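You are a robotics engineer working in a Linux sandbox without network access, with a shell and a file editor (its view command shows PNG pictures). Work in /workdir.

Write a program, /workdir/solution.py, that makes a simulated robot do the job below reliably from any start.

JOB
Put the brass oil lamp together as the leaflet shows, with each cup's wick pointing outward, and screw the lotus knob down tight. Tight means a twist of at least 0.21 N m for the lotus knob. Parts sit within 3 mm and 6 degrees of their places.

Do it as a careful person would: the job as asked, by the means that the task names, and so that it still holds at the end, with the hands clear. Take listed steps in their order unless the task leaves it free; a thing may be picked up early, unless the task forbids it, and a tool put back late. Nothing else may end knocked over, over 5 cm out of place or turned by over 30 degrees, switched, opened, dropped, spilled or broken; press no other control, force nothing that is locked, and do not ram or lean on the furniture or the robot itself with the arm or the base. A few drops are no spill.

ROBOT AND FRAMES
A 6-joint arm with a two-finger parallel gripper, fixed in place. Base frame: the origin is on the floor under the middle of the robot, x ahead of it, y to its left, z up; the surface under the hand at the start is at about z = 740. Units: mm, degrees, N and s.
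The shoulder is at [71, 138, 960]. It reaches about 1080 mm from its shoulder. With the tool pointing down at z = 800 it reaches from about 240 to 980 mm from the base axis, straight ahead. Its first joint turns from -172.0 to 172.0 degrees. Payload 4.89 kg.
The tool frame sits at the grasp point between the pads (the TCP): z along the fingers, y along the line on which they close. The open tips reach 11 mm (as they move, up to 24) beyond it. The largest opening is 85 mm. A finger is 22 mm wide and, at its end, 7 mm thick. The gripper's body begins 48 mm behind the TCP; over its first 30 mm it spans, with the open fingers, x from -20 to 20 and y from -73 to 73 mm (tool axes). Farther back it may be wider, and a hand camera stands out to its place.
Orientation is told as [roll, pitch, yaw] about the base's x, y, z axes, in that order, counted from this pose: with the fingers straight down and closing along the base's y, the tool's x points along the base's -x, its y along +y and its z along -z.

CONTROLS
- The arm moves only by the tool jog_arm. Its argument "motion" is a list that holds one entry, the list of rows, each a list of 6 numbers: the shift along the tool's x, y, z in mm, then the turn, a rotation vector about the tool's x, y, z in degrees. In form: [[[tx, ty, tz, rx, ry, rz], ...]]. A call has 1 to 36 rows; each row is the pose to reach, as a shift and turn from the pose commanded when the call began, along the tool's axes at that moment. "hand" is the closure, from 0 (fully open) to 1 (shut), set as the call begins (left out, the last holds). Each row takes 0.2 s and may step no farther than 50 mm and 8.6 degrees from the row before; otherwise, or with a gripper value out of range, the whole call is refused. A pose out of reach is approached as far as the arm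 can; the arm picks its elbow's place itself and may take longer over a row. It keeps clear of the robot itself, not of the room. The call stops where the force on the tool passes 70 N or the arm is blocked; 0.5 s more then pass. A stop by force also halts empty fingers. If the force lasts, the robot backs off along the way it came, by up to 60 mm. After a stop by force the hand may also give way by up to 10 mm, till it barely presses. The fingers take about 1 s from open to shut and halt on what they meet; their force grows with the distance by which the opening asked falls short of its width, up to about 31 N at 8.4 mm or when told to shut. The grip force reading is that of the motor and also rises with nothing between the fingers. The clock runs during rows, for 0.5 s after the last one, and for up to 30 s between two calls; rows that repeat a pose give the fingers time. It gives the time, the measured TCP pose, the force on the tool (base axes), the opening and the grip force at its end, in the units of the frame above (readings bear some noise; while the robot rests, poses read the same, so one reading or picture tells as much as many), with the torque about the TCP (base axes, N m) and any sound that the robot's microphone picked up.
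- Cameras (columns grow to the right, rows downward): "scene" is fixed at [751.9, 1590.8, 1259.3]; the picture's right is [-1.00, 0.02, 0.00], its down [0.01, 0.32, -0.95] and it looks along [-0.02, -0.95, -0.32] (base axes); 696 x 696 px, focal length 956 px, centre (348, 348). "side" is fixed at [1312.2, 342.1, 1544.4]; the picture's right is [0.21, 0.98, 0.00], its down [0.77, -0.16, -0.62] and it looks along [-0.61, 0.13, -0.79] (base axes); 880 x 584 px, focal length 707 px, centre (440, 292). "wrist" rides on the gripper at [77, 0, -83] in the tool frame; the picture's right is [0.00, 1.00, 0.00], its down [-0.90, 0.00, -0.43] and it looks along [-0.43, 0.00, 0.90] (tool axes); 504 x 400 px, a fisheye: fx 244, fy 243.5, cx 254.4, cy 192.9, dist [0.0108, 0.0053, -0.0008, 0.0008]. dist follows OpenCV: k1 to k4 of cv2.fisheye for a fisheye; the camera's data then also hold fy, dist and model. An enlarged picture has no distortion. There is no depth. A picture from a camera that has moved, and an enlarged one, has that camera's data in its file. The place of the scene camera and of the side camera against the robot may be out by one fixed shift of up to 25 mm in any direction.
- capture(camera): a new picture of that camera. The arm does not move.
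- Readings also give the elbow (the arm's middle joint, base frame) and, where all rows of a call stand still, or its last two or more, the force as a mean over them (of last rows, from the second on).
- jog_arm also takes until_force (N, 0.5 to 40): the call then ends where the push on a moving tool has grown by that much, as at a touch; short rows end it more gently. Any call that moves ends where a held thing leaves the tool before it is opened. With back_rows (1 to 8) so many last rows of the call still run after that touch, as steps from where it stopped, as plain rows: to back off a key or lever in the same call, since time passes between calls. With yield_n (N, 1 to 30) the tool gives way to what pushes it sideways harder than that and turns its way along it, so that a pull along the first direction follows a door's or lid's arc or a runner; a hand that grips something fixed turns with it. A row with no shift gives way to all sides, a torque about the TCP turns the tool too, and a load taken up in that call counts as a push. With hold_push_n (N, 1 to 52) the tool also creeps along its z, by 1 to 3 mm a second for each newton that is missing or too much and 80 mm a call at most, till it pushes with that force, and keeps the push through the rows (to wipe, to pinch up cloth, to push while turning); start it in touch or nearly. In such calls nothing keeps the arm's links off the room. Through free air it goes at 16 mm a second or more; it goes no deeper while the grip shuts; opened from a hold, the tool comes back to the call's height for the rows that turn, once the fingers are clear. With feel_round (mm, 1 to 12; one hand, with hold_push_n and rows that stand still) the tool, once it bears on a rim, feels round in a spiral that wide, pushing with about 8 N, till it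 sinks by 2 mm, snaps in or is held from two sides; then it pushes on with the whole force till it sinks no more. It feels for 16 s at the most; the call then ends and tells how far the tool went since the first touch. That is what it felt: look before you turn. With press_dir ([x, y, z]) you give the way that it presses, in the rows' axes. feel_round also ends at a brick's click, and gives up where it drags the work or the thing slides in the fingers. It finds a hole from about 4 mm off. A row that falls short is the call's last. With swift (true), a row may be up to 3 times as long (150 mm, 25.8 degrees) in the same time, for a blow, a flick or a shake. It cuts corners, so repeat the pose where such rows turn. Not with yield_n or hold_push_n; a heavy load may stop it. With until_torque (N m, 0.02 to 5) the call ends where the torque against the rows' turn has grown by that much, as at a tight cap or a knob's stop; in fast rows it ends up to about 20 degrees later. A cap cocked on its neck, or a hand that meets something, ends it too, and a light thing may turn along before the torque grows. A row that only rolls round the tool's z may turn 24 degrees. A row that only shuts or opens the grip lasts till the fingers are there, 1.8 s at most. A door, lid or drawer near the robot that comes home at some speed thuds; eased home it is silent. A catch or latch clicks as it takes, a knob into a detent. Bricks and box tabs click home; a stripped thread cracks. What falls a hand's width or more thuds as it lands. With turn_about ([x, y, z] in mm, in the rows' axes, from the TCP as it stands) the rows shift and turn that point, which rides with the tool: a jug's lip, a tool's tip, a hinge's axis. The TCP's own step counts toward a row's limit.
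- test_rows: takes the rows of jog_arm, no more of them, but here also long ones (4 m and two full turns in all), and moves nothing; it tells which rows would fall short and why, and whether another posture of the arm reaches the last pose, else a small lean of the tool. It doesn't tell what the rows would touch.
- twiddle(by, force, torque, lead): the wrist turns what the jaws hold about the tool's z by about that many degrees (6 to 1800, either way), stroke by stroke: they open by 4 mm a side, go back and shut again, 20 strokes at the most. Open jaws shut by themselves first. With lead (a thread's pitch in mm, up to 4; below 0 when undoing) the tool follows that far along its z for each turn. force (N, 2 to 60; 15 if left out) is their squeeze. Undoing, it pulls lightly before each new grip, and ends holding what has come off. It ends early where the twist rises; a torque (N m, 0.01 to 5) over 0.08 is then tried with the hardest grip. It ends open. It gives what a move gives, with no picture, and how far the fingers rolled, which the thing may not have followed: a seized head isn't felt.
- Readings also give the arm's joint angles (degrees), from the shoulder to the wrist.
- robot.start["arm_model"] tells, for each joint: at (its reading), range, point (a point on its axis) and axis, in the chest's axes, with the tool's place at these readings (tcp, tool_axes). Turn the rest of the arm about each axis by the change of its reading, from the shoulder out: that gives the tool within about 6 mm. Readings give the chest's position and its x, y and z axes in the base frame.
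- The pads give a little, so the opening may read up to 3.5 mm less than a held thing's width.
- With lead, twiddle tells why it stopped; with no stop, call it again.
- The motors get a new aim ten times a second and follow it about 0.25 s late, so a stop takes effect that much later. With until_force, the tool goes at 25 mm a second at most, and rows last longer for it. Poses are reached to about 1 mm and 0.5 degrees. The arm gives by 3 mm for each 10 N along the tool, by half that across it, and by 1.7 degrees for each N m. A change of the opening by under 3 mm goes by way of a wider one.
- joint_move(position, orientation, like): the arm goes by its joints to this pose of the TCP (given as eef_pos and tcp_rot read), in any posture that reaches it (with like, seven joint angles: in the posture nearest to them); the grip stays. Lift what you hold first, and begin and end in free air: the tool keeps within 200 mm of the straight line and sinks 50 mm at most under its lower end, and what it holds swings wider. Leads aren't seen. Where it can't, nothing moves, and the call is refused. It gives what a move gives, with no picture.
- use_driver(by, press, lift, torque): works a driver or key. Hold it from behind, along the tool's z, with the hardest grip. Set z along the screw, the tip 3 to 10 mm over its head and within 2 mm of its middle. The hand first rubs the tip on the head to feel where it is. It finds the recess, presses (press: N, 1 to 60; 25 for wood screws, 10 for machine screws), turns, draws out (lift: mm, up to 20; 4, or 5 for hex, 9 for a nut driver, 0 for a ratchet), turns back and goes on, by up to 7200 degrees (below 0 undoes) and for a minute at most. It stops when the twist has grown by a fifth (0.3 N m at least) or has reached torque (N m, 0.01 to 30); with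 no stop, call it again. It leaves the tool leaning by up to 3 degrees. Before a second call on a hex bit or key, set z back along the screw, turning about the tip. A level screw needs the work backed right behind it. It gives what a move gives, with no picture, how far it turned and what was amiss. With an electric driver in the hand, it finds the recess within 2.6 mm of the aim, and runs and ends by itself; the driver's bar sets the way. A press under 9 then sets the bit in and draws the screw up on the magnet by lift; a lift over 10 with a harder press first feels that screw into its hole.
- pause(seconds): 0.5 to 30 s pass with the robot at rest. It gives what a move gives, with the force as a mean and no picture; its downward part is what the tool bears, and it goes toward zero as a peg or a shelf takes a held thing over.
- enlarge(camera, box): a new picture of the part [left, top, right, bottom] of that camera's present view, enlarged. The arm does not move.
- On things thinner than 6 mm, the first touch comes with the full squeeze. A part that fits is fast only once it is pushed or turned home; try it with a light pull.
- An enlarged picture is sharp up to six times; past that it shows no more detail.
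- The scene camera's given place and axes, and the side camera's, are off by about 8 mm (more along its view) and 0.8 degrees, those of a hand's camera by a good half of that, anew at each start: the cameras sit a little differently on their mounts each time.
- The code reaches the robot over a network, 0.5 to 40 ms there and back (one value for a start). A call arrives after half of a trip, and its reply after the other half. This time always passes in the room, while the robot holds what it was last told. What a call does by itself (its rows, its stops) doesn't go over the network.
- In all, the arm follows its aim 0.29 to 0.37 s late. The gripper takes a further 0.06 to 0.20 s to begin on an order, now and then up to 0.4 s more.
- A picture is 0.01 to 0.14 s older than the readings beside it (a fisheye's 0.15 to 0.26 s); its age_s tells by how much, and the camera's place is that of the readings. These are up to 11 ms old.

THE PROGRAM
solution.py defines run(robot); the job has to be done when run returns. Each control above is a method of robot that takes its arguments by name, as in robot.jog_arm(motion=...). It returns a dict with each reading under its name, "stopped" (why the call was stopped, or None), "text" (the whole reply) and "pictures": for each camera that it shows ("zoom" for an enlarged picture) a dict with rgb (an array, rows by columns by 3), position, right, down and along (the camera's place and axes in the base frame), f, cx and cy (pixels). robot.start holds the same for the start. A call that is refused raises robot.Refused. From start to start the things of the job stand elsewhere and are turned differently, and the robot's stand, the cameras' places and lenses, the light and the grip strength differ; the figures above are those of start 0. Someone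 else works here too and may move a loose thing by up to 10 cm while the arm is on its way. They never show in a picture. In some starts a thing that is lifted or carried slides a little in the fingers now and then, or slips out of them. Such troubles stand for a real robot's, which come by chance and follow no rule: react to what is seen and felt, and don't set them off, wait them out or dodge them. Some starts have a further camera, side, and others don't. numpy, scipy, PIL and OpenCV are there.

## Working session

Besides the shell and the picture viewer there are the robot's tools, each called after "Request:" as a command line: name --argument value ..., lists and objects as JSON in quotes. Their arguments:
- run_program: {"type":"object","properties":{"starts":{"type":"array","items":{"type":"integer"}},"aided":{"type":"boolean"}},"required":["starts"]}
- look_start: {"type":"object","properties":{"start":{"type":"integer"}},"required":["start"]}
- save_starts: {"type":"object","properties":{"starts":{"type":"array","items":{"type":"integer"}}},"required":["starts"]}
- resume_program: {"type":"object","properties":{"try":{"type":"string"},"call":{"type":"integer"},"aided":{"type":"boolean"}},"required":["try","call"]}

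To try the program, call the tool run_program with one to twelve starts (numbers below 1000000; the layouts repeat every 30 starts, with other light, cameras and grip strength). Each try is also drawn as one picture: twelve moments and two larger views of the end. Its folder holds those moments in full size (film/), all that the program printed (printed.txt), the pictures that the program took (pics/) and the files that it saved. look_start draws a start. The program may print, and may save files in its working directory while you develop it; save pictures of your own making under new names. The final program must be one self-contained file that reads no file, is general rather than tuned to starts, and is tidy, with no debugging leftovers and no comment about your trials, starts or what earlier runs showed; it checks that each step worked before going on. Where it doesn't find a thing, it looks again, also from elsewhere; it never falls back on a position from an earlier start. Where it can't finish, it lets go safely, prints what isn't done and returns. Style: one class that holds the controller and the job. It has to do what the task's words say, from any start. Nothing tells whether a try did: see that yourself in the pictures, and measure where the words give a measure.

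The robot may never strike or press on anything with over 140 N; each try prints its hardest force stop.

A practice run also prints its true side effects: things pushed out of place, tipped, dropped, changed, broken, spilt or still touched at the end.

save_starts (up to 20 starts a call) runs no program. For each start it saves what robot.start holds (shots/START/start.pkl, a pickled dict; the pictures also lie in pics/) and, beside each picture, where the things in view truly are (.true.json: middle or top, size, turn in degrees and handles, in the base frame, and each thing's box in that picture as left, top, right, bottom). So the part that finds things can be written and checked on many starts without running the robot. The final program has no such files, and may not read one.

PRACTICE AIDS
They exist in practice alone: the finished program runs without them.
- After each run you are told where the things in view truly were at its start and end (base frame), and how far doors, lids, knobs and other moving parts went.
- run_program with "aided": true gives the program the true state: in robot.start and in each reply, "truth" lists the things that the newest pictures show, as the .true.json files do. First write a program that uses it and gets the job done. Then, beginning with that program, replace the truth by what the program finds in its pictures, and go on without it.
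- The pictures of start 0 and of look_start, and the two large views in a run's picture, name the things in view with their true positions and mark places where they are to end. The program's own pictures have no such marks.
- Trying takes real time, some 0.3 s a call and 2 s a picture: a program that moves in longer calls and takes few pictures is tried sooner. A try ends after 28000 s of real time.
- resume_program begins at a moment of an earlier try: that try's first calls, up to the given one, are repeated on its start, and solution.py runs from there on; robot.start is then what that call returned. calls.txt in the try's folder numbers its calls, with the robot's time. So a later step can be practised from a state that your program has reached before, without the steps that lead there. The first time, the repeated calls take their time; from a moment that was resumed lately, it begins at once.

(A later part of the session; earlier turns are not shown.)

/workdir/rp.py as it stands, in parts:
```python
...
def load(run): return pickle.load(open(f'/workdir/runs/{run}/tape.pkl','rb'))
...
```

```bash
cd /workdir && cat dev.py dev_run.py mk.sh ed.py rp.py harness.py; ls; ls runs | tail -30
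```

```text
import pickle,time,os,traceback
class Tape:
    """records every reply so that the run can be replayed offline"""
    def __init__(s,robot): s.r=robot; s.start=robot.start; s.Refused=robot.Refused; s.log=[]; s.truth={}; s.see(robot.start)
    def see(s,r):
        for t in r.get('truth') or []:
            old=[k for k in s.truth if k[0]==t['name'] and (t['name'] not in('oil cup','leaflet') or span(np.array(k[1])-t['centre'])<30)]
            for k in old: del s.truth[k]
            s.truth[t['name'],tuple(t['centre'])]=t
    def __getattr__(s,n):
        def call(**k):
            r=getattr(s.r,n)(**k); s.see(r); s.log.append((n,k,r)); return r
        return call
def R(x,n=1): return np.round(np.asarray(x,float),n).tolist()
def org(t): return np.array(t['centre'])-6*(t['name']==CARRIER)*heading(t['yaw']-90)-6.5*(t['name']==CUP)*heading(t['yaw'])
LINES=[]; SNAPS={}; CUR=[]
def log(*o):
    s=CUR[0]; LINES.append(' '.join(map(str,(f'[{s.n()} {s.state["clock"]:.0f}s]',*o))))
_fit,_fit_part,_fit_tumbled=fit,fit_part,fit_tumbled
import sys
def caller(): return sys._getframe(2).f_code.co_name
def fit(views,shape,axes,place,*a,**k):
    f=_fit(views,shape,axes,place,*a,**k); c=caller()
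    if c in('track_foot','fit_lamp','tighten','check_grip','check_pegs'):
        t=f'{c[-4:]}{R(f[1]-place)}' + (f'r{R(rotvec(f[0]@axes.T)[2])}' if c=='fit_lamp' else '')+f'm{f[2]:.2f}'
        if c=='check_pegs': t=f'c{f[2]:.2f}/{brassiness(views,f[1]+circle(15,24)).mean():.2f}'
        LINES[-1]+=' '+t.replace(', ',',')
    return f
def fit_part(views,name,axes,place,*a,**k):
    f=_fit_part(views,name,axes,place,*a,**k); c=caller(); s=CUR[0]
    if c=='take': log('seen',R(f[1]-place,2),R(f[2],2),'dyaw',R(rotvec(f[0]@axes.T)[2]))
    if c=='set_wicks':
        t=s.near(CUP,f[1]); LINES[-1]+=f" w{wrap(bearing(f[0][:,0])-bearing(f[1]-s.foot)):.1f}"+(f"(t{wrap(t['yaw']-bearing(f[1]-s.foot)):.1f})" if t else '')
    return f
def fit_tumbled(views,name,place):
    f=_fit_tumbled(views,name,place); t=CUR[0].near(name,f[1])
    log('tumbled',name,len(views),R(f[1]),'tilt',R(np.degrees(np.arccos(min(f[0][2,2],1))),0),'m',R(f[2],2),t and (t['centre'],t['tilt'])); return f
class Dev(LampBuilder):
    base=0
    def __init__(s,r): super().__init__(r); CUR[:]=[s]; log('start')
    def n(s): return s.base+len(s.robot.log)
    def snap(s): SNAPS[s.n()]=pickle.dumps({k:v for k,v in s.__dict__.items() if k not in('robot','base')})
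    def near(s,name,p):
        ts=[t for t in s.robot.truth.values() if t['name']==name]
        return min(ts,key=lambda t:np.linalg.norm(org(t)-p)) if ts else None
    def back_off(s): log('TROUBLE',list(s.troubles.items())[-3:],s.state['stopped']); s.snap(); super().back_off()
    def take_stock(s,wider):
        s.snap(); log('stock begins'); super().take_stock(wider); s.snap(); T=list(s.robot.truth.values()); o=[]
        for p in s.loose if T else ():
            t=min(T,key=lambda t:span(org(t)-p.place))
            if upright(p) and (p.name or t['name'] in KIT and t['tilt']<5) and (p.name!=t['name'] or span(org(t)-p.place)>2.5 or p.name==CUP and abs(wrap(bearing(p.axes[:,0])-t['yaw']))>5): o+=['WRONG',p.name,R(p.place),R(bearing(p.axes[:,0])),t['name'],t['centre'],t['yaw'],t['tilt']]
        log('stock',len(s.loose),'missing',s.missing(),*o)
        if o: print(*o)
    def take(s,way):
        s.snap(); log('take',way.part.name,R(way.part.place,0),'room',R(way.room,2),'tilt',R(-np.degrees(np.arcsin(way.axes[2,0]))*1,0),'yaw',R(bearing(way.axes[:,1])-90,0),'' if upright(way.part) else f'FALLEN {way.part.axes[2,2]:.2f}>{way.end[2,2]:.2f}')
        super().take(way)
    def grip(s,way):
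        try: super().grip(way)
        finally: LINES[-1]+=f" grip {s.state['gripper_width']} {s.state['wrist_force']}"
    def sink(s,place,axes,force=4,gentle=9):
        ok=super().sink(place,axes,force,gentle); c=caller2()
        if c in('enter','put') and (gentle or not ok or c=='put'): log(c,'miss',R(s.pose()[0]-place),s.state['wrist_force'],'' if ok else 'STOP')
        return ok
    def put(s,seat,axes):
        log('put',s.held.name,R(seat.place,0),seat.depth); super().put(seat,axes)
    def check_rod(s):
        log('rod'); n=len(s.built); super().check_rod()
        if len(s.built)>n:
            b=s.built[-1]; t=s.near(b.name,b.place); LINES[-1]+=f" ON {b.name} {t and (t['tilt'],t['foot_top_z'][0])}"
        s.snap()
    def check_pegs(s):
        log('pegs'); super().check_pegs(); s.snap()
    def screw(s,angle):
        r=super().screw(angle); log('screw',angle,r,s.state['eef_pos'][2],s.state.get('fingers rolled'),s.state['stopped']); return r
    def orbit(s,pose,centre,a,b,**k):
        r=super().orbit(pose,centre,a,b,**k)
        if k or a==0: log('orbit',R(a),R(b),r,R(wrap(bearing(s.pose()[1][:,1])-bearing(pose[1][:,1]))),s.state['wrist_force'],s.state['wrist_torque'])
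        return r
def caller2(): return sys._getframe(2).f_code.co_name
def finish(s,robot):
    open('log.txt','w').write('\n'.join(LINES)+'\n'); print('built',len(s.built),'tight',s.tight,'calls',s.n())
    pickle.dump(dict(start=robot.start,log=s.robot.log,truth=list(s.robot.truth.values()),snaps=SNAPS),open('tape.pkl','wb'))
def resumed(robot,run,n):
    s=Dev.__new__(Dev); s.__dict__.update(pickle.loads(pickle.load(open(f'/workdir/runs/{run}/tape.pkl','rb'))['snaps'][n]))
    s.robot=Tape(robot); s.base=n; CUR[:]=[s]
    if 'eef_pos' in robot.start: s.state=robot.start
    log('resumed'); return s
def run(robot):
    s=Dev(Tape(robot))
    try: s.build()
    except Exception: print(traceback.format_exc()[-700:])
    finally: finish(s,robot)
cat geo.py vis.py job.py dev.py dev_run.py > solution.py; python3 -c "import solution"
def edit(f,*pairs):
    s=open(f).read()
    for a,b in zip(pairs[::2],pairs[1::2]):
        assert s.count(a)==1,(f,s.count(a),a)
        s=s.replace(a,b)
    open(f,'w').write(s)
def between(f,a,b,new):
    s=open(f).read(); i=s.index(a); j=s.index(b,i) if b else len(s)
    open(f,'w').write(s[:i]+new+s[j:])
"""offline replay of a tape from a snap: at(run,n) -> Dev whose robot replays calls n.."""
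import pickle,sys,numpy as np,importlib
def load(run): return pickle.load(open(f'/workdir/runs/{run}/tape.pkl','rb'))
class End(Exception): pass
class Fake:
    class Refused(Exception): pass
    def __init__(s,T,n): s.T=T; s.i=n; s.start=T['start']
    def __getattr__(s,name):
        def call(**k):
            if s.i>=len(s.T['log']): raise End()
            nm,kk,r=s.T['log'][s.i]
            if nm!=name: raise End(f'diverged at {s.i}: {name} vs {nm}')
            s.i+=1; return r
        return call
def at(S,T,n):
    s=S.Dev.__new__(S.Dev)
    class U(pickle.Unpickler):
        def find_class(self,m,c):
            try: return super().find_class(m,c)
            except Exception: return getattr(S,c)
    import io
    s.__dict__.update(U(io.BytesIO(T['snaps'][n])).load()); s.robot=S.Tape(Fake(T,n)); s.base=n; S.CUR[:]=[s]; S.log('replay')
    for _,_,r in T['log'][:n]: s.robot.see(r)
    return s
"""plans whole jobs offline with the true layouts"""
import time
from replay import *
from summ2 import things
def sheet(t,foot):
    n=heading(t['yaw']+90); c=np.array(t['centre'])
    if (foot-c)@n<0: n=-n
    a,h=np.meshgrid(np.linspace(-210,210,70),np.linspace(0,265,50)); a=a.reshape(-1,1); h=h.reshape(-1,1)
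    return c*[1,1,0]+a*heading(t['yaw'])+(740+h)*UP+n*(-52+(265-h)/np.tan(np.radians(61)))
class Sim(LampBuilder):
    def __init__(s,st):
        th=things(st); s.foot=origin([t for t in th if t['name']=='lamp foot'][0])
        s.sheets=np.vstack([NOTHING]+[sheet(t,s.foot) for t in th if t['name']=='leaflet'])
        s.clutter=np.vstack([NOTHING]+[np.vstack([circle(t['size'][0]/2,z,24) for z in np.arange(745,t['foot_top_z'][1]+1,5)])+np.array(t['centre'])*[1,1,0] for t in th if t['name'] not in KIT and t['name'] not in('leaflet','lamp foot')])
        s.loose=[thing(t['name'],turn((t['yaw']-90*(t['name']==CARRIER))*UP),origin(t)) for t in th if t['name'] in KIT]
        s.built=[]; s.held=None; s.emptied=[]; s.troubles=Counter(); s.tight=False; s.level=None; s.out=[]; s.low=9
        s.p=s.overhead(s.foot,0); s.state={'gripper_width':85}
    def pose(s): return s.p
    def go(s,p,a,rest=0,hand=None):
        if hand is not None: s.state['gripper_width']=85*(1-hand)
        pl,ax=leg(s.p,(p,a),mm=10,degrees=3)
        if sys._getframe(1).f_code.co_name=='travel':
            r=s.room(s.obstacles(),pl,ax,s.body(),0).min()
            if r<.8: s.out.append(f'(path {r:.1f})')
        s.p=(p,a)
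    def take(s,way):
        if way.room<.95: s.out.append(f'{way.part.name} r{span(way.part.place-SHOULDER):.0f} room {way.room:.2f} t{-np.degrees(np.arcsin(way.axes[2,0])):.0f}')
        s.approach(way); part=way.part; s.p=(part.place+way.offset,way.axes); s.state['gripper_width']=way.width; tcp,tool=s.p
        s.held=thing(part.name,tool.T@part.axes,(part.place-tcp)@tool); s.held.width=way.width
        s.loose=without(s.loose,part); s.emptied.append(part.place); s.withdraw()
    def put(s,seat,axes):
        s.travel(*s.holding(seat.place+(max(seat.depth,10)+25)*UP,axes))
        if seat.depth: s.built.append(thing(s.held.name,axes,seat.place))
        else: s.out.append(f'aside {s.held.name} {span(seat.place-s.emptied[-1]):.0f}')
        s.held=None; s.state['gripper_width']+=11
    def check_rod(s): s.travel(*s.overhead(s.foot,60))
    def check_pegs(s): s.travel(*s.overhead(s.foot,150,tilt=-6,back=-68,height=310))
    def set_wicks(s,l):
        r=min(s.plan([c]).room for c in s.cups())
        if r<.7: s.out.append(f'twist room {r:.1f}')
    def tighten(s):
        knob=s.built[-1]; knob.place=knob.place+4*UP; t=s.knob_grips(); w=s.plan([knob],grips=t); s.approach(w); s.tight=True
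        if t[0][0] or w.room<1: s.out.append(f'knob tilt {t} {w.room:.1f}')
if __name__=='__main__':
  for st in map(int,sys.argv[1:]):
    s=Sim(st); t0=time.time()
    try: s.assemble()
    except Trouble as e: s.out.append('TROUBLE '+str(e))
    print(st,f'r{span(s.foot-SHOULDER):.0f} {time.time()-t0:.0f}s','; '.join(s.out),flush=True)
base.py
cal.py
calls.py
changes.py
ctl.py
det.py
dev.py
dev_drop.py
dev_run.py
dev_survey.py
dev_x.py
ed.py
exp.py
exp_views.py
feas.py
feas2.py
feas3.py
feas4.py
fkchk.py
geo.py
harness.py
held.pkl
held_data.py
job.py
kin.py
leaf.py
leaflets.pkl
mk.sh
mont.py
mounts.pkl
moved.py
off.py
old
ov.py
pics
prof.py
prof2.py
rect.py
replay.py
rp.py
runs
shots
slides.py
sol25.py
solution.py
st.py
st2.py
start0
stereo_fn.py
stock_off.py
stocks
summ.py
summ2.py
t1.py
t10.py
t11.py
t12.py
t13.py
t14.py
t15.py
t16.py
t17.py
t18.py
t19.py
t2.py
t20.py
t21.py
t21b.py
t22.py
t23.py
t24.py
t25.py
t26.py
t27.py
t28.py
t29.py
t3.py
t30.py
t31.py
t32.py
t33.py
t34.py
t35.py
t36.py
t37.py
t4.py
t5.py
t6.py
t7.py
t8.py
t9.py
tile.py
v
vis.py
when.py
018_start6
019_start6
020_start6
021_start21
021_start3
021_start6
022_start1
022_start10
022_start12
022_start2
022_start4
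022_start7
022_start8
022_start9
023_start13
023_start14
023_start19
023_start8
024_start1
024_start17
024_start2
025_start0
025_start10
025_start11
025_start14
025_start16
025_start5
025_start7
025_start9
026_start16
```

```bash
cd /workdir && for f in t32.py t34.py t35.py t36.py t37.py dev_x.py t26.py replay.py summ2.py; do echo "=== $f"; cat $f; done; cat runs/026_start16/printed.txt | head -30
```

```text
=== t32.py
from harness import *
import pickle
LF=pickle.load(open('leaflets.pkl','rb')); LF[16][0]['centre']=[306,412,873]; LF[16][0]['yaw']=180
for st in range(30):
    s=Sim(st if st!=18 else 48); s.sheets=np.vstack([sheet(t,s.foot) for t in LF[st]]); ob=cKDTree(s.sheets); o=[]
    for p in s.loose:
        if span(p.place-SHOULDER)<900: continue
        k=KIT[p.name]; r=[max(s.grip_room(ob,k,p.place,(t,fs),40).max() for t in (20,28,36,42,48,-36,-42)) for fs in (False,True)]
        if r[0]<.9: o.append(f'{p.name} r{span(p.place-SHOULDER):.0f} {r[0]:.2f}/{r[1]:.2f}')
    print(st,o,flush=True)
=== t34.py
from harness import *
import pickle
LF=pickle.load(open('leaflets.pkl','rb'))
for st,name in ((0,SHORT_STEM),(2,RING),(5,COLLAR),(11,RING),(14,COLLAR),(16,SHORT_STEM),(26,COLLAR),(28,RING)):
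    s=Sim(st); lf=min(LF[st],key=lambda t:span(np.array(t['centre'])-s.foot)); sh=sheet(lf,s.foot)
    p=[p for p in s.loose if p.name==name][0]; k=KIT[name]
    n=heading(lf['yaw']+90); n*=np.sign((s.foot-lf['centre'])@n); e=np.cross(n,UP)
    lim=max(x.place@e for x in s.loose)-np.array(lf['centre'])@e; front=min(x.place@n-span(x.skin).max() for x in s.loose)-(sh@n).max()
    print(st,'limit',round(lim),'front',round(front))
    for b in (-30,0,40,80):
        o=[]
        for a in (0,60,90,120,150,180,210,240):
            ob=cKDTree(sh+a*e+b*n); o.append(round(15*max(s.grip_room(ob,k,p.place,(t,False),20).max() for t in (36,42,48))))
        print('  across',b,o)
=== t35.py
import rp,solution as S,numpy as np,sys,pickle,cv2
from scipy.spatial import cKDTree
out={}
for run in ('025_start0','025_start16','025_start5','025_start11','025_start14','025_start7'):
    T=rp.load(run); s=S.Dev(S.Tape(rp.Fake(T,0))); P=[]
    o=S.LampBuilder.map_obstacles
    def mo(self,pairs):
        if P: out[run]=([S.stereo(*map(s.aimed,p)) for p in pairs],s.foot,s.sheets); raise rp.End()
        P.append(1); o(self,pairs)
    s.map_obstacles=mo.__get__(s)
    try: s.survey()
    except rp.End as e: print(run,e)
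pickle.dump(out,open('v/clouds.pkl','wb'))
=== t36.py
import solution as S,numpy as np,pickle,cv2
from scipy.spatial import cKDTree
ims=[]
for run,(clouds,foot,sheets) in pickle.load(open('v/clouds.pkl','rb')).items():
    im=np.full((500,520,3),255,np.uint8); px=lambda p:(int(260+(p[0]-foot[0])/3),int(200-(p[1]-foot[1])/3))
    cl=[S.thinned(c[(abs(c[:,2]-740)<15)&(S.span(c-foot)<800)],3) for c in clouds]; c=np.vstack(cl)
    for p in c: cv2.circle(im,px(p),0,(200,200,200),-1)
    c=c[sum(cKDTree(k).query(c,distance_upper_bound=8)[0]<8 for k in cl)>=2]
    for p in c: cv2.circle(im,px(p),0,(0,160,0),-1)
    c=c[cKDTree(c).query_ball_point(c,12,return_length=True)>=10]
    for p in c: cv2.circle(im,px(p),0,(0,0,200),-1)
    for p in sheets.reshape(-1,3)[::7]: cv2.circle(im,px(p),0,(255,0,0),-1)
    cv2.circle(im,px(foot),21,(0,0,0),1); cv2.circle(im,px([60,0]),5,(0,0,0),1); ims.append(im)
cv2.imwrite('v/a.png',np.vstack([np.hstack(ims[:3]),np.hstack(ims[3:])]))
=== t37.py
import rp,sol25 as S,numpy as np,cv2,pickle
T=rp.load('025_start11'); s=rp.at(S,T,210); P=np.array([-73.,442,740])
o=S.LampBuilder.brass_spots
def bs(self,views):
    r=o(self,views); print([S.R(p,0)[:2] for p in r if S.span(p-P)<120])
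    print([S.shows(v,P) for v in views],[round(S.span(P-v.eye)) for v in views]); print(S.R(S.brassiness(views,np.array([P+10*S.UP])),2))
    ims=[]
    for v in views:
        g=np.nan_to_num(v.grey,nan=0); im=np.dstack([g,g,g*(1-np.nan_to_num(v.brass))]).astype(np.uint8).copy()
        cv2.circle(im,S.project(v,P+10*S.UP).astype(int).tolist(),14,(255,0,0),1); ims.append(cv2.resize(im,(378,300)))
    cv2.imwrite('v/a.png',np.vstack([np.hstack(ims[:4]),np.hstack(ims[4:8]),np.hstack(ims[8:]+[ims[0]*0]*2)])[...,::-1]); raise rp.End()
S.LampBuilder.brass_spots=bs
try: s.take_stock(0)
except rp.End as e: print(e)
from scipy.spatial import cKDTree
for run,(clouds,foot,sheets) in pickle.load(open('v/clouds.pkl','rb')).items():
    cl=[S.thinned(c[(c[:,2]>755)&(S.span(c-foot)<800)],3) for c in clouds]; c=np.vstack(cl)
    c=c[sum(cKDTree(k).query(c,distance_upper_bound=8)[0]<8 for k in cl)>=2]; c=S.thinned(c[cKDTree(c).query_ball_point(c,12,return_length=True)>=10],5)
    sh,_=S.leaflets(c,740,foot); print(run,[(S.R(h.mean(0)[:2],0),int((cKDTree(h).query(c[c[:,2]>785])[0]<6).sum())) for h in sh.reshape(-1,3500,3)])
=== dev_x.py
def run(robot):
    s=resumed(robot,'025_start16',69)
    try:
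        sh=min(s.sheets.reshape(-1,50,70,3),key=lambda h:span(h.mean((0,1))-s.foot))
        top=sh[-1].mean(0); e=sh[-1,-1]-sh[-1,0]; e/=np.linalg.norm(e); e*=np.sign(e[0]); z=sh[0,0]-sh[-1,0]; z/=np.linalg.norm(z)
        def show(tag):
            t=[t for t in s.robot.truth.values() if t['name']=='leaflet' and span(np.array(t['centre'])-top)<300]
            print(tag,s.state['eef_pos'],s.state['gripper_width'],s.state['wrist_force'],s.state['wrist_torque'],s.state['stopped'],[(x['centre'],x['yaw'],x['tilt']) for x in t])
        for sg in (1,-1):
            ax=np.c_[sg*e,np.cross(z,sg*e),z]; print(sg,posture(top[None],ax[None])[:3],s.room(s.obstacles(),(top-70*z)[None],ax[None],hand(40)))
        ax=min((np.c_[sg*e,np.cross(z,sg*e),z] for sg in (1,-1)),key=lambda a:abs(posture(top[None],a[None])[2][0]))
        s.travel(top-60*z,ax,40); s.look(); show('above')
        s.go(top+5*z,ax,until_force=4); s.look(); show('in')
        s.fingers(0); s.look(); show('shut')
        p,a=s.pose()
        for k in range(1,4):
            s.follow(p+np.linspace(55*k-50,55*k,11)[:,None]*e,np.array([a]*11)); s.look(); show('slid')
        s.go(s.pose()[0]+8*UP,a,3); s.look(); show('lift')
        s.go(s.pose()[0]-8*UP,a,3)
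        s.fingers(40); s.go(s.pose()[0]-60*z,a,3); s.look(); show('free')
        s.robot.capture(camera='side'); show('side')
        s.go(s.pose()[0]+60*z,a,until_force=4); s.fingers(0); p,a=s.pose(); show('shut')
        s.follow(p-np.linspace(5,165,33)[:,None]*e,np.array([a]*33)); s.look(); show('back')
        s.fingers(40); s.go(s.pose()[0]-60*z,a,3); s.look(); s.robot.capture(camera='side'); show('free')
    except Exception: print(traceback.format_exc()[-700:])
    finally: finish(s,robot)
=== t26.py
import rp,solution as S,numpy as np,sys
from scipy.spatial import cKDTree
T=rp.load(sys.argv[1]); n=int(sys.argv[2]); name=sys.argv[3]
s=rp.at(S,T,n)
for t in T['start']['truth']+list(s.robot.truth.values()):
    if t['name'] not in S.KIT: print(t['name'],t['centre'],t['size'],t['yaw'])
parts=[p for p in s.loose if p.name==name]
way=s.plan(parts,s.next_seat(name)); print(way.room,way.seat_room,S.R(way.offset))
P=(way.part.place+way.offset)[None]; A=way.axes[None]
sw,bend,roll,c,r=S.posture(P,A); print('bend',bend)
b=S.hand(way.opening); C=np.r_[c[0],P[0]+b[:,:3]@A[0].T]; Rr=np.r_[r,b[:,3]]
for nm,pts in (('sheets',s.sheets),('clutter',s.clutter),('loose',S.points_of(S.without(s.loose,way.part))),('lamp',np.r_[S.points_of(s.lamp()),S.ROD+s.foot])):
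    d,i=cKDTree(pts).query(C); k=(d-Rr).argmin(); print(nm,round((d-Rr)[k],1),k,len(r),S.R(C[k],0),S.R(pts[i[k]],0))
import cv2
im=np.full((1000,1400,3),255,np.uint8); px=lambda p:(int(700+p[0]-s.foot[0]+0),int(500-(p[1]-s.foot[1]+150)))
for p in s.sheets: cv2.circle(im,px(p),1,(255,0,0),-1)
for p in s.clutter[np.argsort(s.clutter[:,2])]: cv2.circle(im,px(p),2,(0,int(np.clip(200-(p[2]-740),0,255)),int(np.clip(p[2]-740,0,255))),-1)
for p in S.points_of(s.loose+s.lamp()): cv2.circle(im,px(p),1,(0,180,220),-1)
for p,q in zip(C,Rr): cv2.circle(im,px(p),int(q),(120,120,120),1)
cv2.imwrite('v/a.png',im)
=== replay.py
import pickle,sys,numpy as np
exec(open('geo.py').read()+open('vis.py').read()+open('job.py').read())
class Replay:
    Refused=Exception
    def __init__(s,d): s.start=d['start']; s.log=d['log']; s.i=0
    def __getattr__(s,n):
        def call(**k):
            m,_,r=s.log[s.i]; s.i+=1
            assert m==n,(s.i,m,n)
            return r
        return call
def origin(t):
    c=np.array(t['centre']); c[2]=t['foot_top_z'][0]
    if t['name']==CARRIER: c-=6*heading(t['yaw']-90)
    if t['name']==CUP: c-=6.5*heading(t['yaw'])
    return c
if __name__=='__main__':
  for run in sys.argv[1:]:
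    d=pickle.load(open(run+'/tape.pkl','rb')); s=LampBuilder(Replay(d))
    try: s.survey()
    except AssertionError as e: print(run,'assert',e); continue
    print(run)
    for p in s.loose:
        t=min(d['truth'],key=lambda t:span(origin(t)-p.place))
        e=span(origin(t)-p.place); sc=sorted(((round(f[2],2),n) for n,f in p.fits.items()),reverse=True)[:2]
        dy=wrap(bearing(p.axes[:,0])-t['yaw']) if p.name==CUP else (bearing(p.axes[:,0])-t['yaw']+90+36)%72-36 if p.name==CARRIER else 0
        if (p.name and (p.name!=t['name'] or e>2 or abs(dy)>6)) or (not p.name and t['name'] in KIT and e<20) or (p.name and (sc[0][1]!=p.name or sc[1][0]>.85*sc[0][0])):
            print('  ','BAD' if p.name!=t['name'] else 'ok ',p.name,'|',t['name'],round(e,1),round(float(dy)),sc)
    print('   unnamed',[(min(d['truth'],key=lambda t:span(origin(t)-p.place))['name'],round(max(f[2] for f in p.fits.values()),2)) for p in s.loose if not p.name], 'min named',round(min(p.fits[p.name][2] for p in s.loose if p.name),2))
    pickle.dump({k:v for k,v in s.__dict__.items() if k!='robot'},open(run+'/map.pkl','wb'))
=== summ2.py
import pickle,json,glob,os
import numpy as np, cv2
def things(s):
    th={}
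    for f in glob.glob(f'shots/{s}/pics/*.true.json'):
        for t in json.load(open(f))['things']:
            th[(t['name'],tuple(t['centre']))]=t
    return list(th.values())
if __name__=='__main__':
  tiles=[]
  for s in sorted(int(x) for x in os.listdir('shots')):
    th=things(s)
    d=pickle.load(open(f'shots/{s}/start.pkl','rb'))
    r=lambda t: np.hypot(t['centre'][0]-60,t['centre'][1])
    P=[t for t in th if t['name'] in 'bell collar,five-armed carrier,long stem,lotus knob,oil cup,short stem,small bead,top bowl,wide ring'.split(',')]
    f=[t for t in th if t['name']=='lamp foot'][0]
    allp=P+[f]
    gap=min((np.hypot(*(np.array(a['centre'])-b['centre'])[:2]),a['name'],b['name']) for i,a in enumerate(allp) for b in allp[:i])
    print(s,len(P),'foot',round(r(f)),'far:',[(t['name'],round(r(t))) for t in P if r(t)>890],'min',round(min(map(r,P))),'gap',round(gap[0]),set(t['tilt'] for t in P),set(t['foot_top_z'][0] for t in P))
1 (array([23.98394985]), array([133.83900481]), array([-151.46050315])) [2.]
-1 (array([23.98394985]), array([133.83900481]), array([28.53949685])) [2.]
above [298.7, 339.1, 1057.7] 40.4 [-0.4, 0.3, 0.5] [0.0, -0.05, -0.01] None [([307.0, 421.0, 873.0], 178.0, 0)]
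in [298.4, 371.4, 1001.2] 40.4 [-0.1, 0.6, -0.3] [0.01, 0.0, 0.0] None [([307.0, 421.0, 873.0], 178.0, 0)]
shut [298.5, 371.3, 1001.0] 2.8 [-0.5, -0.6, 0.3] [0.0, 0.02, -0.03] None [([307.0, 422.0, 874.0], 178.0, 1)]
slid [355.4, 370.1, 999.9] 2.8 [-0.3, -0.1, 0.3] [0.36, -0.08, 0.01] None [([307.0, 422.0, 874.0], 178.0, 1), ([363.0, 422.0, 873.0], 179.0, 0)]
slid [408.9, 368.1, 1002.1] 2.8 [0.1, 0.5, -0.2] [-0.03, 0.07, 0.06] None [([307.0, 422.0, 874.0], 178.0, 1), ([363.0, 422.0, 873.0], 179.0, 0), ([417.0, 418.0, 874.0], 178.0, 1)]
slid [463.3, 366.5, 1001.2] 2.8 [-0.6, -0.9, 1.1] [0.03, 0.07, 0.07] None [([307.0, 422.0, 874.0], 178.0, 1), ([363.0, 422.0, 873.0], 179.0, 0), ([417.0, 418.0, 874.0], 178.0, 1), ([472.0, 417.0, 874.0], 179.0, 1)]
lift [462.9, 366.1, 1008.6] 2.8 [0.1, -0.6, -2.8] [-0.2, 0.04, -0.03] None [([307.0, 422.0, 874.0], 178.0, 1), ([363.0, 422.0, 873.0], 179.0, 0), ([417.0, 418.0, 874.0], 178.0, 1), ([470.0, 416.0, 881.0], 178.0, 1)]
free [463.0, 337.8, 1054.2] 40.1 [-0.1, -0.2, 0.4] [0.0, -0.02, 0.0] None [([307.0, 422.0, 874.0], 178.0, 1), ([363.0, 422.0, 873.0], 179.0, 0), ([417.0, 418.0, 874.0], 178.0, 1), ([471.0, 417.0, 873.0], 179.0, 0)]
side [463.0, 337.8, 1054.2] 40.1 [-0.1, -0.2, 0.4] [0.0, -0.02, 0.0] None [([307.0, 422.0, 874.0], 178.0, 1), ([363.0, 422.0, 873.0], 179.0, 0), ([417.0, 418.0, 874.0], 178.0, 1), ([471.0, 417.0, 873.0], 179.0, 0)]
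shut [462.7, 367.6, 1000.5] 2.7 [-0.3, 0.1, 0.8] [0.02, -0.06, 0.0] None [([307.0, 422.0, 874.0], 178.0, 1), ([363.0, 422.0, 873.0], 179.0, 0), ([417.0, 418.0, 874.0], 178.0, 1), ([471.0, 418.0, 873.0], 178.0, 1)]
back [298.2, 370.1, 1000.9] 2.7 [0.0, 0.3, 0.0] [-0.02, -0.04, -0.05] None [([363.0, 422.0, 873.0], 179.0, 0), ([417.0, 418.0, 874.0], 178.0, 1), ([471.0, 418.0, 873.0], 178.0, 1), ([307.0, 420.0, 874.0], 178.0, 1)]
free [298.2, 341.1, 1052.8] 39.7 [0.0, 0.0, -0.4] [0.02, -0.01, 0.01] None [([363.0, 422.0, 873.0], 179.0, 0), ([417.0, 418.0, 874.0], 178.0, 1), ([471.0, 418.0, 873.0], 178.0, 1), ([307.0, 419.0, 873.0], 178.0, 0)]
built 0 tight False calls 99
```

```bash
cd /workdir && python3 - <<'E'
import pickle,numpy as np
L=pickle.load(open('leaflets.pkl','rb'))
for k in sorted(L):
    print(k,[(t['centre'],t['yaw']) for t in L[k]])
print(L[0][0])
E
grep -v -E "put miss|enter miss|\] (rod|pegs|put|seen) " runs/025_start9/log.txt | head -30;  grep -v -E "put miss|enter miss|\] (rod|pegs|put) " runs/025_start10/log.txt | head -30
```

```text
0 [([501.0, 149.0, 873.0], 134.0)]
1 [([-310.0, 406.0, 873.0], -180.0), ([156.0, 399.0, 873.0], 174.0)]
2 [([-260.0, 356.0, 873.0], 180.0), ([272.0, 336.0, 873.0], 176.0)]
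3 [([161.0, 362.0, 873.0], 178.0)]
4 [([-310.0, 406.0, 873.0], 180.0), ([257.0, 415.0, 873.0], 179.0)]
5 [([220.0, 402.0, 873.0], 180.0)]
6 [([335.0, -214.0, 873.0], 91.0)]
7 [([350.0, 394.0, 873.0], 180.0)]
8 [([452.0, 85.0, 873.0], 134.0), ([33.0, 542.0, 873.0], 135.0)]
9 [([334.0, 341.0, 873.0], 175.0)]
10 [([358.0, 353.0, 873.0], 173.0)]
11 [([243.0, 332.0, 873.0], 178.0)]
12 [([400.0, 351.0, 873.0], -175.0)]
13 [([403.0, 351.0, 873.0], -178.0)]
14 [([435.0, 123.0, 873.0], 135.0)]
15 [([356.0, 310.0, 873.0], 90.0), ([332.0, -231.0, 873.0], 87.0)]
16 [([307.0, 421.0, 873.0], 178.0)]
17 [([419.0, 218.0, 873.0], 134.0)]
18 [([389.0, 160.0, 873.0], 139.0)]
19 [([455.0, 100.0, 873.0], 130.0)]
20 [([203.0, 332.0, 873.0], 179.0)]
21 [([785.0, -697.0, 873.0], -136.0)]
22 [([1000.0, -208.0, 873.0], -134.0)]
23 [([329.0, -209.0, 873.0], 87.0)]
24 [([68.0, 577.0, 873.0], 135.0)]
25 [([265.0, 342.0, 873.0], -179.0)]
26 [([396.0, 151.0, 873.0], 136.0)]
27 [([-310.0, 406.0, 873.0], 180.0)]
28 [([325.0, 324.0, 873.0], -178.0)]
29 [([226.0, 397.0, 873.0], 175.0)]
{'name': 'leaflet', 'centre': [501.0, 149.0, 873.0], 'size': [420.0, 193.0, 265.0], 'yaw': 134.0, 'tilt': 0, 'foot_top_z': [740.0, 1005.0], 'box': [114, -82, 505, 228]}
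[0 0s] start
[70 131s] stock begins foot[-0.0,-0.1,0.0]m0.76
[129 209s] stock 16 missing []
[129 209s] take bell collar [259.0, 850.0, 740.0] room 1.0 tilt 36.0 yaw 36.0 
[151 276s] take long stem [487.0, 736.0, 740.0] room 1.0 tilt 36.0 yaw -228.0 
[169 315s] take wide ring [420.0, 783.0, 740.0] room 1.0 tilt -28.0 yaw -108.0 
[190 366s] take five-armed carrier [480.0, 556.0, 740.0] room 1.0 tilt 20.0 yaw -204.0 
[195 380s] TROUBLE [((3, 'the fingers did not close on the five-armed carrier'), 1)] None
[198 385s] stock begins foot[-0.1,0.0,0.0]m0.76
[220 422s] pegs
[266 498s] tumbled five-armed carrier 4 [457.5, 650.4, 740.3] tilt 0.0 m 0.77 ([458.0, 657.0, 751.0], 0)
[266 498s] stock 13 missing []
[266 498s] take five-armed carrier [457.0, 650.0, 740.0] room 1.0 tilt 20.0 yaw -54.0 
[287 545s] take oil cup [39.0, 778.0, 740.0] room 1.0 tilt -0.0 yaw -120.0 
[304 577s] take oil cup [200.0, 534.0, 740.0] room 1.0 tilt -0.0 yaw -228.0 
[321 611s] take oil cup [28.0, 632.0, 740.0] room 1.0 tilt -0.0 yaw -66.0 
[338 650s] take oil cup [42.0, 488.0, 740.0] room 0.95 tilt 6.0 yaw -120.0 
[358 684s] take oil cup [193.0, 799.0, 740.0] room 1.0 tilt 20.0 yaw -72.0 
[387 731s] take short stem [470.0, 841.0, 740.0] room 1.0 tilt 20.0 yaw -252.0 
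[409 770s] take top bowl [328.0, 528.0, 740.0] room 1.0 tilt 6.0 yaw -18.0 
[428 801s] take small bead [186.0, 647.0, 740.0] room 1.0 tilt -0.0 yaw 12.0 
[448 832s] take lotus knob [121.0, 760.0, 740.0] room 1.0 tilt -0.0 yaw 12.0 
[461 909s] screw 720 False 1005.6 720.0 None
[469 987s] screw 1080 False 999.9 1000.0 None
[470 1046s] screw 1080 True 999.5 541.0 the twist at the wrist rose to the torque asked for hten[-0.5,-0.3,-4.4]m0.41
[0 0s] start
[70 128s] stock begins foot[-0.1,-0.2,0.0]m0.73
[126 206s] stock 16 missing []
[126 206s] take bell collar [475.0, 859.0, 740.0] room 0.91 tilt 42.0 yaw 78.0 
[130 234s] seen [0.04, 0.28, 0.0] 0.75 dyaw 0.0 grip 42.9 [0.8, -0.1, 2.0]
[146 270s] take long stem [552.0, 817.0, 740.0] room 1.0 tilt 36.0 yaw -246.0 
[148 275s] seen [-0.01, 0.24, 0.0] 0.74 dyaw 0.0 grip 0.0 [1.0, -0.1, 0.6]
[151 281s] TROUBLE [((1, 'the fingers did not close on the long stem'), 1)] None
[154 286s] stock begins foot[-0.3,-0.2,0.0]m0.73
[176 324s] pegs
[224 393s] tumbled long stem 4 [618.4, 790.6, 740.0] tilt 0.0 m 0.82 ([618.0, 791.0, 765.0], 0)
[224 393s] stock 15 missing []
[224 393s] take long stem [618.0, 791.0, 740.0] room 1.0 tilt 36.0 yaw 36.0 
[226 397s] seen [-0.12, 0.08, 0.0] 0.79 dyaw 0.0 grip 25.6 [-0.7, -0.4, 0.3]
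[242 430s] take wide ring [392.0, 833.0, 740.0] room 1.0 tilt -28.0 yaw -36.0 
[246 438s] seen [-0.13, 0.5, 0.0] 1.0 dyaw 0.0 grip 38.0 [0.8, -0.4, 1.0]
[262 469s] take five-armed carrier [523.0, 592.0, 740.0] room 1.0 tilt 20.0 yaw 6.0 
[264 478s] seen [0.2, 0.3, 0.0] 0.85 dyaw 0.1 grip 25.2 [0.2, 0.6, 1.3]
[283 517s] take oil cup [149.0, 666.0, 740.0] room 1.0 tilt -0.0 yaw 60.0 
[285 525s] seen [0.57, 0.54, 0.0] 0.69 dyaw -0.5 grip 35.7 [0.0, 0.5, 0.0]
[301 550s] take oil cup [492.0, 751.0, 740.0] room 1.0 tilt -0.0 yaw 48.0 
[305 560s] seen [0.1, -0.07, 0.0] 0.66 dyaw 0.0 grip 35.3 [-0.5, -0.3, -0.4]
[321 586s] take oil cup [158.0, 596.0, 740.0] room 1.0 tilt -0.0 yaw 66.0 
[323 593s] seen [0.25, 0.83, 0.0] 0.64 dyaw 1.0 grip 35.5 [-0.3, -0.8, 0.3]
[339 622s] take oil cup [201.0, 802.0, 740.0] room 1.0 tilt 6.0 yaw -36.0 
[344 635s] seen [0.23, 0.26, 0.0] 0.65 dyaw 0.0 grip 35.9 [0.6, 0.2, -0.5]
[362 676s] take oil cup [275.0, 842.0, 740.0] room 0.67 tilt 12.0 yaw -174.0 
[366 686s] seen [-0.05, 0.25, 0.0] 0.68 dyaw -0.5 grip 34.8 [-0.2, -0.2, -0.5]
[395 734s] orbit 0.0 2.8 True 2.5 [0.7, 0.1, 0.4] [-0.01, 0.01, 0.01]
[404 739s] take short stem [582.0, 742.0, 740.0] room 1.0 tilt 6.0 yaw -240.0 
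```

View /workdir/start0/pics/000_side.png

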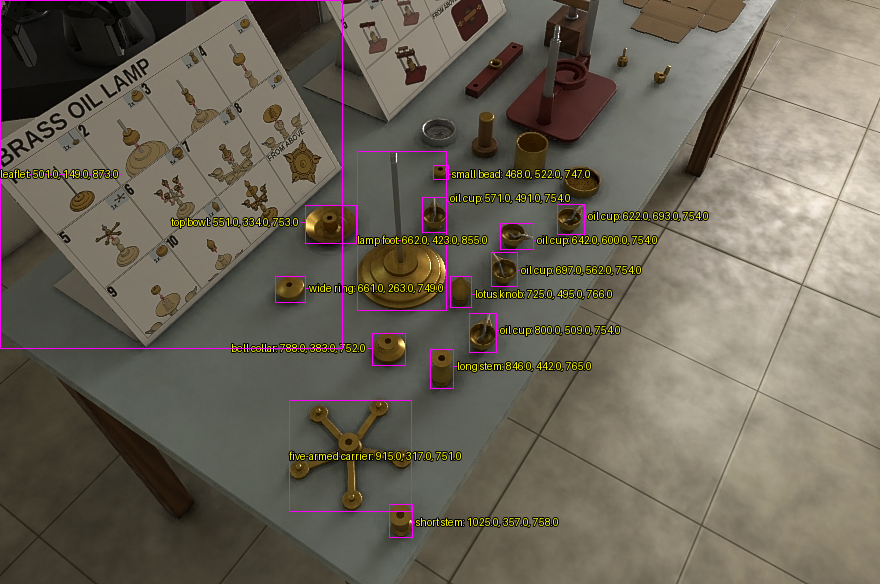

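```bash
cd /workdir && python3 - <<'E'
import pickle,numpy as np
d=pickle.load(open('shots/0/start.pkl','rb'))
import pprint
pprint.pprint(d['arm_model'],width=200)
for s in range(30):
    try: d=pickle.load(open(f'shots/{s}/start.pkl','rb'))
    except Exception as e: print(s,e); continue
    print(s,d['joint angles'],d['chest position'])
E
cat kin.py | head -60
```

```text
{'at': [-4.39, 1.1, 0.0, 95.83, 96.96, 89.97, -4.41],
 'axis': [[0.0, 0.0, 1.0], [0.0766, 0.9971, 0.0], [0.0, 0.0, 0.0], [0.0766, 0.9971, 0.0], [-0.0766, -0.9971, 0.0], [-0.9971, 0.0766, -0.0005], [0.0005, 0.0004, -1.0]],
 'point': [[60.0, 0.0, 0.0], [70.6, 137.6, 0.0], [70.6, 137.6, 0.0], [68.7, 6.4, 424.9], [456.7, -23.4, 377.6], [466.4, 103.2, 377.6], [566.1, 95.6, 277.7]],
 'range': [[-170.0, 170.0], [-95.0, 112.0], [0.0, 0.0], [2.0, 164.0], [-66.0, 273.0], [-170.0, 170.0], [-175.0, 175.0]],
 'slides': [False, False, False, False, False, False, False],
 'tcp': [566.2, 95.6, 135.6],
 'tool_axes': [[-1.0, -0.0003, -0.0005], [-0.0003, 1.0, 0.0004], [0.0005, 0.0004, -1.0]]}
0 [-4.4, 1.1, 0.0, 95.8, 97.0, 90.0, -4.4] [0.0, 0.1, 960.0]
1 [99.5, 11.3, 0.0, 87.5, 98.8, 90.0, 99.5] [-0.2, -0.1, 960.2]
2 [95.7, 10.0, 0.0, 88.5, 98.5, 90.0, 95.7] [0.1, 0.0, 960.0]
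3 [86.8, -2.7, 0.0, 101.8, 99.1, 90.0, 86.8] [-0.1, 0.1, 960.1]
4 [95.2, -1.5, 0.0, 112.6, 111.0, 89.9, 95.1] [0.0, 0.1, 959.9]
5 [64.1, 13.0, 0.0, 96.1, 109.1, 90.0, 64.1] [-0.1, -0.3, 960.2]
6 [-14.0, 9.8, 0.0, 90.3, 100.1, 90.0, -14.0] [0.0, 0.1, 960.3]
7 [30.1, -14.3, 0.0, 110.3, 96.0, 90.0, 30.1] [0.0, -0.2, 960.1]
8 [33.0, 2.1, 0.0, 101.9, 104.0, 90.0, 33.0] [-0.1, 0.1, 960.1]
9 [70.0, -2.4, 0.0, 113.1, 110.7, 90.0, 70.0] [-0.3, -0.1, 959.9]
10 [12.3, 4.4, 0.0, 98.9, 103.3, 90.0, 12.2] [-0.1, 0.1, 960.0]
11 [41.1, -2.6, 0.0, 108.9, 106.2, 90.0, 41.0] [0.1, -0.3, 959.9]
12 [9.5, 8.8, 0.0, 93.7, 102.5, 90.0, 9.5] [-0.2, -0.0, 960.3]
13 [77.1, 17.3, 0.0, 91.8, 109.1, 90.0, 77.1] [0.1, -0.1, 960.0]
14 [41.8, 7.0, 0.0, 90.5, 97.5, 90.0, 41.8] [0.1, -0.1, 959.9]
15 [0.5, -28.6, 0.0, 149.9, 99.7, 92.4, 0.0] [-0.0, -0.0, 960.0]
16 [80.3, 5.4, 0.0, 104.6, 110.1, 90.0, 80.3] [-0.0, 0.1, 959.9]
17 [-11.1, 2.4, 0.0, 109.2, 111.5, 90.0, -11.1] [-0.1, 0.2, 960.0]
18 [Errno 2] No such file or directory: 'shots/18/start.pkl'
19 [3.2, 11.9, 0.0, 99.4, 111.3, 90.0, 3.2] [-0.1, -0.2, 960.0]
20 [61.1, -4.8, 0.0, 109.0, 104.2, 90.0, 61.1] [-0.1, 0.2, 960.1]
21 [-76.2, 0.2, 0.0, 102.9, 103.1, 90.0, -76.2] [-0.0, 0.0, 960.0]
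22 [-55.8, -9.7, 0.0, 117.9, 108.1, 90.0, -55.8] [-0.0, 0.2, 960.0]
23 [-32.5, 2.0, 0.0, 107.3, 109.3, 90.0, -32.5] [-0.1, 0.0, 960.1]
24 [57.7, 12.7, 0.0, 85.5, 98.2, 90.0, 57.7] [0.0, 0.1, 960.1]
25 [13.9, -1.9, 0.0, 99.4, 97.6, 90.0, 13.9] [-0.1, -0.1, 959.9]
26 [30.3, -1.9, 0.0, 102.6, 100.7, 90.0, 30.3] [0.2, 0.0, 960.0]
27 [106.0, 8.0, 0.0, 89.1, 97.2, 90.0, 106.0] [-0.1, -0.1, 960.0]
28 [7.7, -15.2, 0.0, 119.0, 103.9, 90.0, 7.7] [-0.1, -0.1, 960.1]
29 [76.5, -2.8, 0.0, 112.2, 109.4, 90.0, 76.5] [-0.1, 0.1, 959.9]
import numpy as np
from scipy.spatial.transform import Rotation
from scipy.spatial import cKDTree
DOWN=np.diag([-1.,1,-1])
def tool_axes(yaw,tilt):
    yaw,tilt=np.broadcast_arrays(yaw,tilt)
    return Rotation.from_euler('ZY',np.stack([yaw,-tilt],-1),degrees=True).as_matrix()@DOWN
def posture(P,R):
    base=np.array([60,0,960.]); z=R[:,:,2]
    w3=P-242*z-base
    q1=np.arctan2(w3[:,1],w3[:,0])-np.arcsin(np.clip(134/np.hypot(w3[:,0],w3[:,1]),-1,1))
    out=np.c_[np.cos(q1),np.sin(q1),0*q1]; side=np.c_[-np.sin(q1),np.cos(q1),0*q1]
    u=np.cross(z,side); u/=np.linalg.norm(u,axis=1,keepdims=True)
    w2=w3-100*u; r=(w2*out).sum(1); h=w2[:,2]
    c=(r*r+h*h-425**2-392**2)/(2*425*392); q3=np.arccos(np.clip(c,-1,1))
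    q2=np.arctan2(r,h)-np.arctan2(392*np.sin(q3),425+392*np.cos(q3))
    elbow=425*(np.sin(q2)[:,None]*out+np.cos(q2)[:,None]*[0,0,1])
    x=R[:,:,0]; q6=np.arctan2((np.cross(-u,x)*z).sum(1),(-u*x).sum(1))
    caps=[(138*side,elbow*400/425+138*side,50,10),(elbow+27*side,elbow+147*side,55,4),(elbow+7*side,w2-127*side,38,12),(w2-147*side,w2,40,5),(w2-10*u,w3+10*u,40,4),(w3-20*z,w3+100*z,40,5)]
    pts=np.concatenate([a[:,None]+np.linspace(0,1,n)[:,None]*(b-a)[:,None] for a,b,_,n in caps],1)+base
    rad=np.concatenate([[r]*n for _,_,r,n in caps])
    return np.degrees(np.c_[q1,q2,q3,q6]),c<1,pts,rad
```

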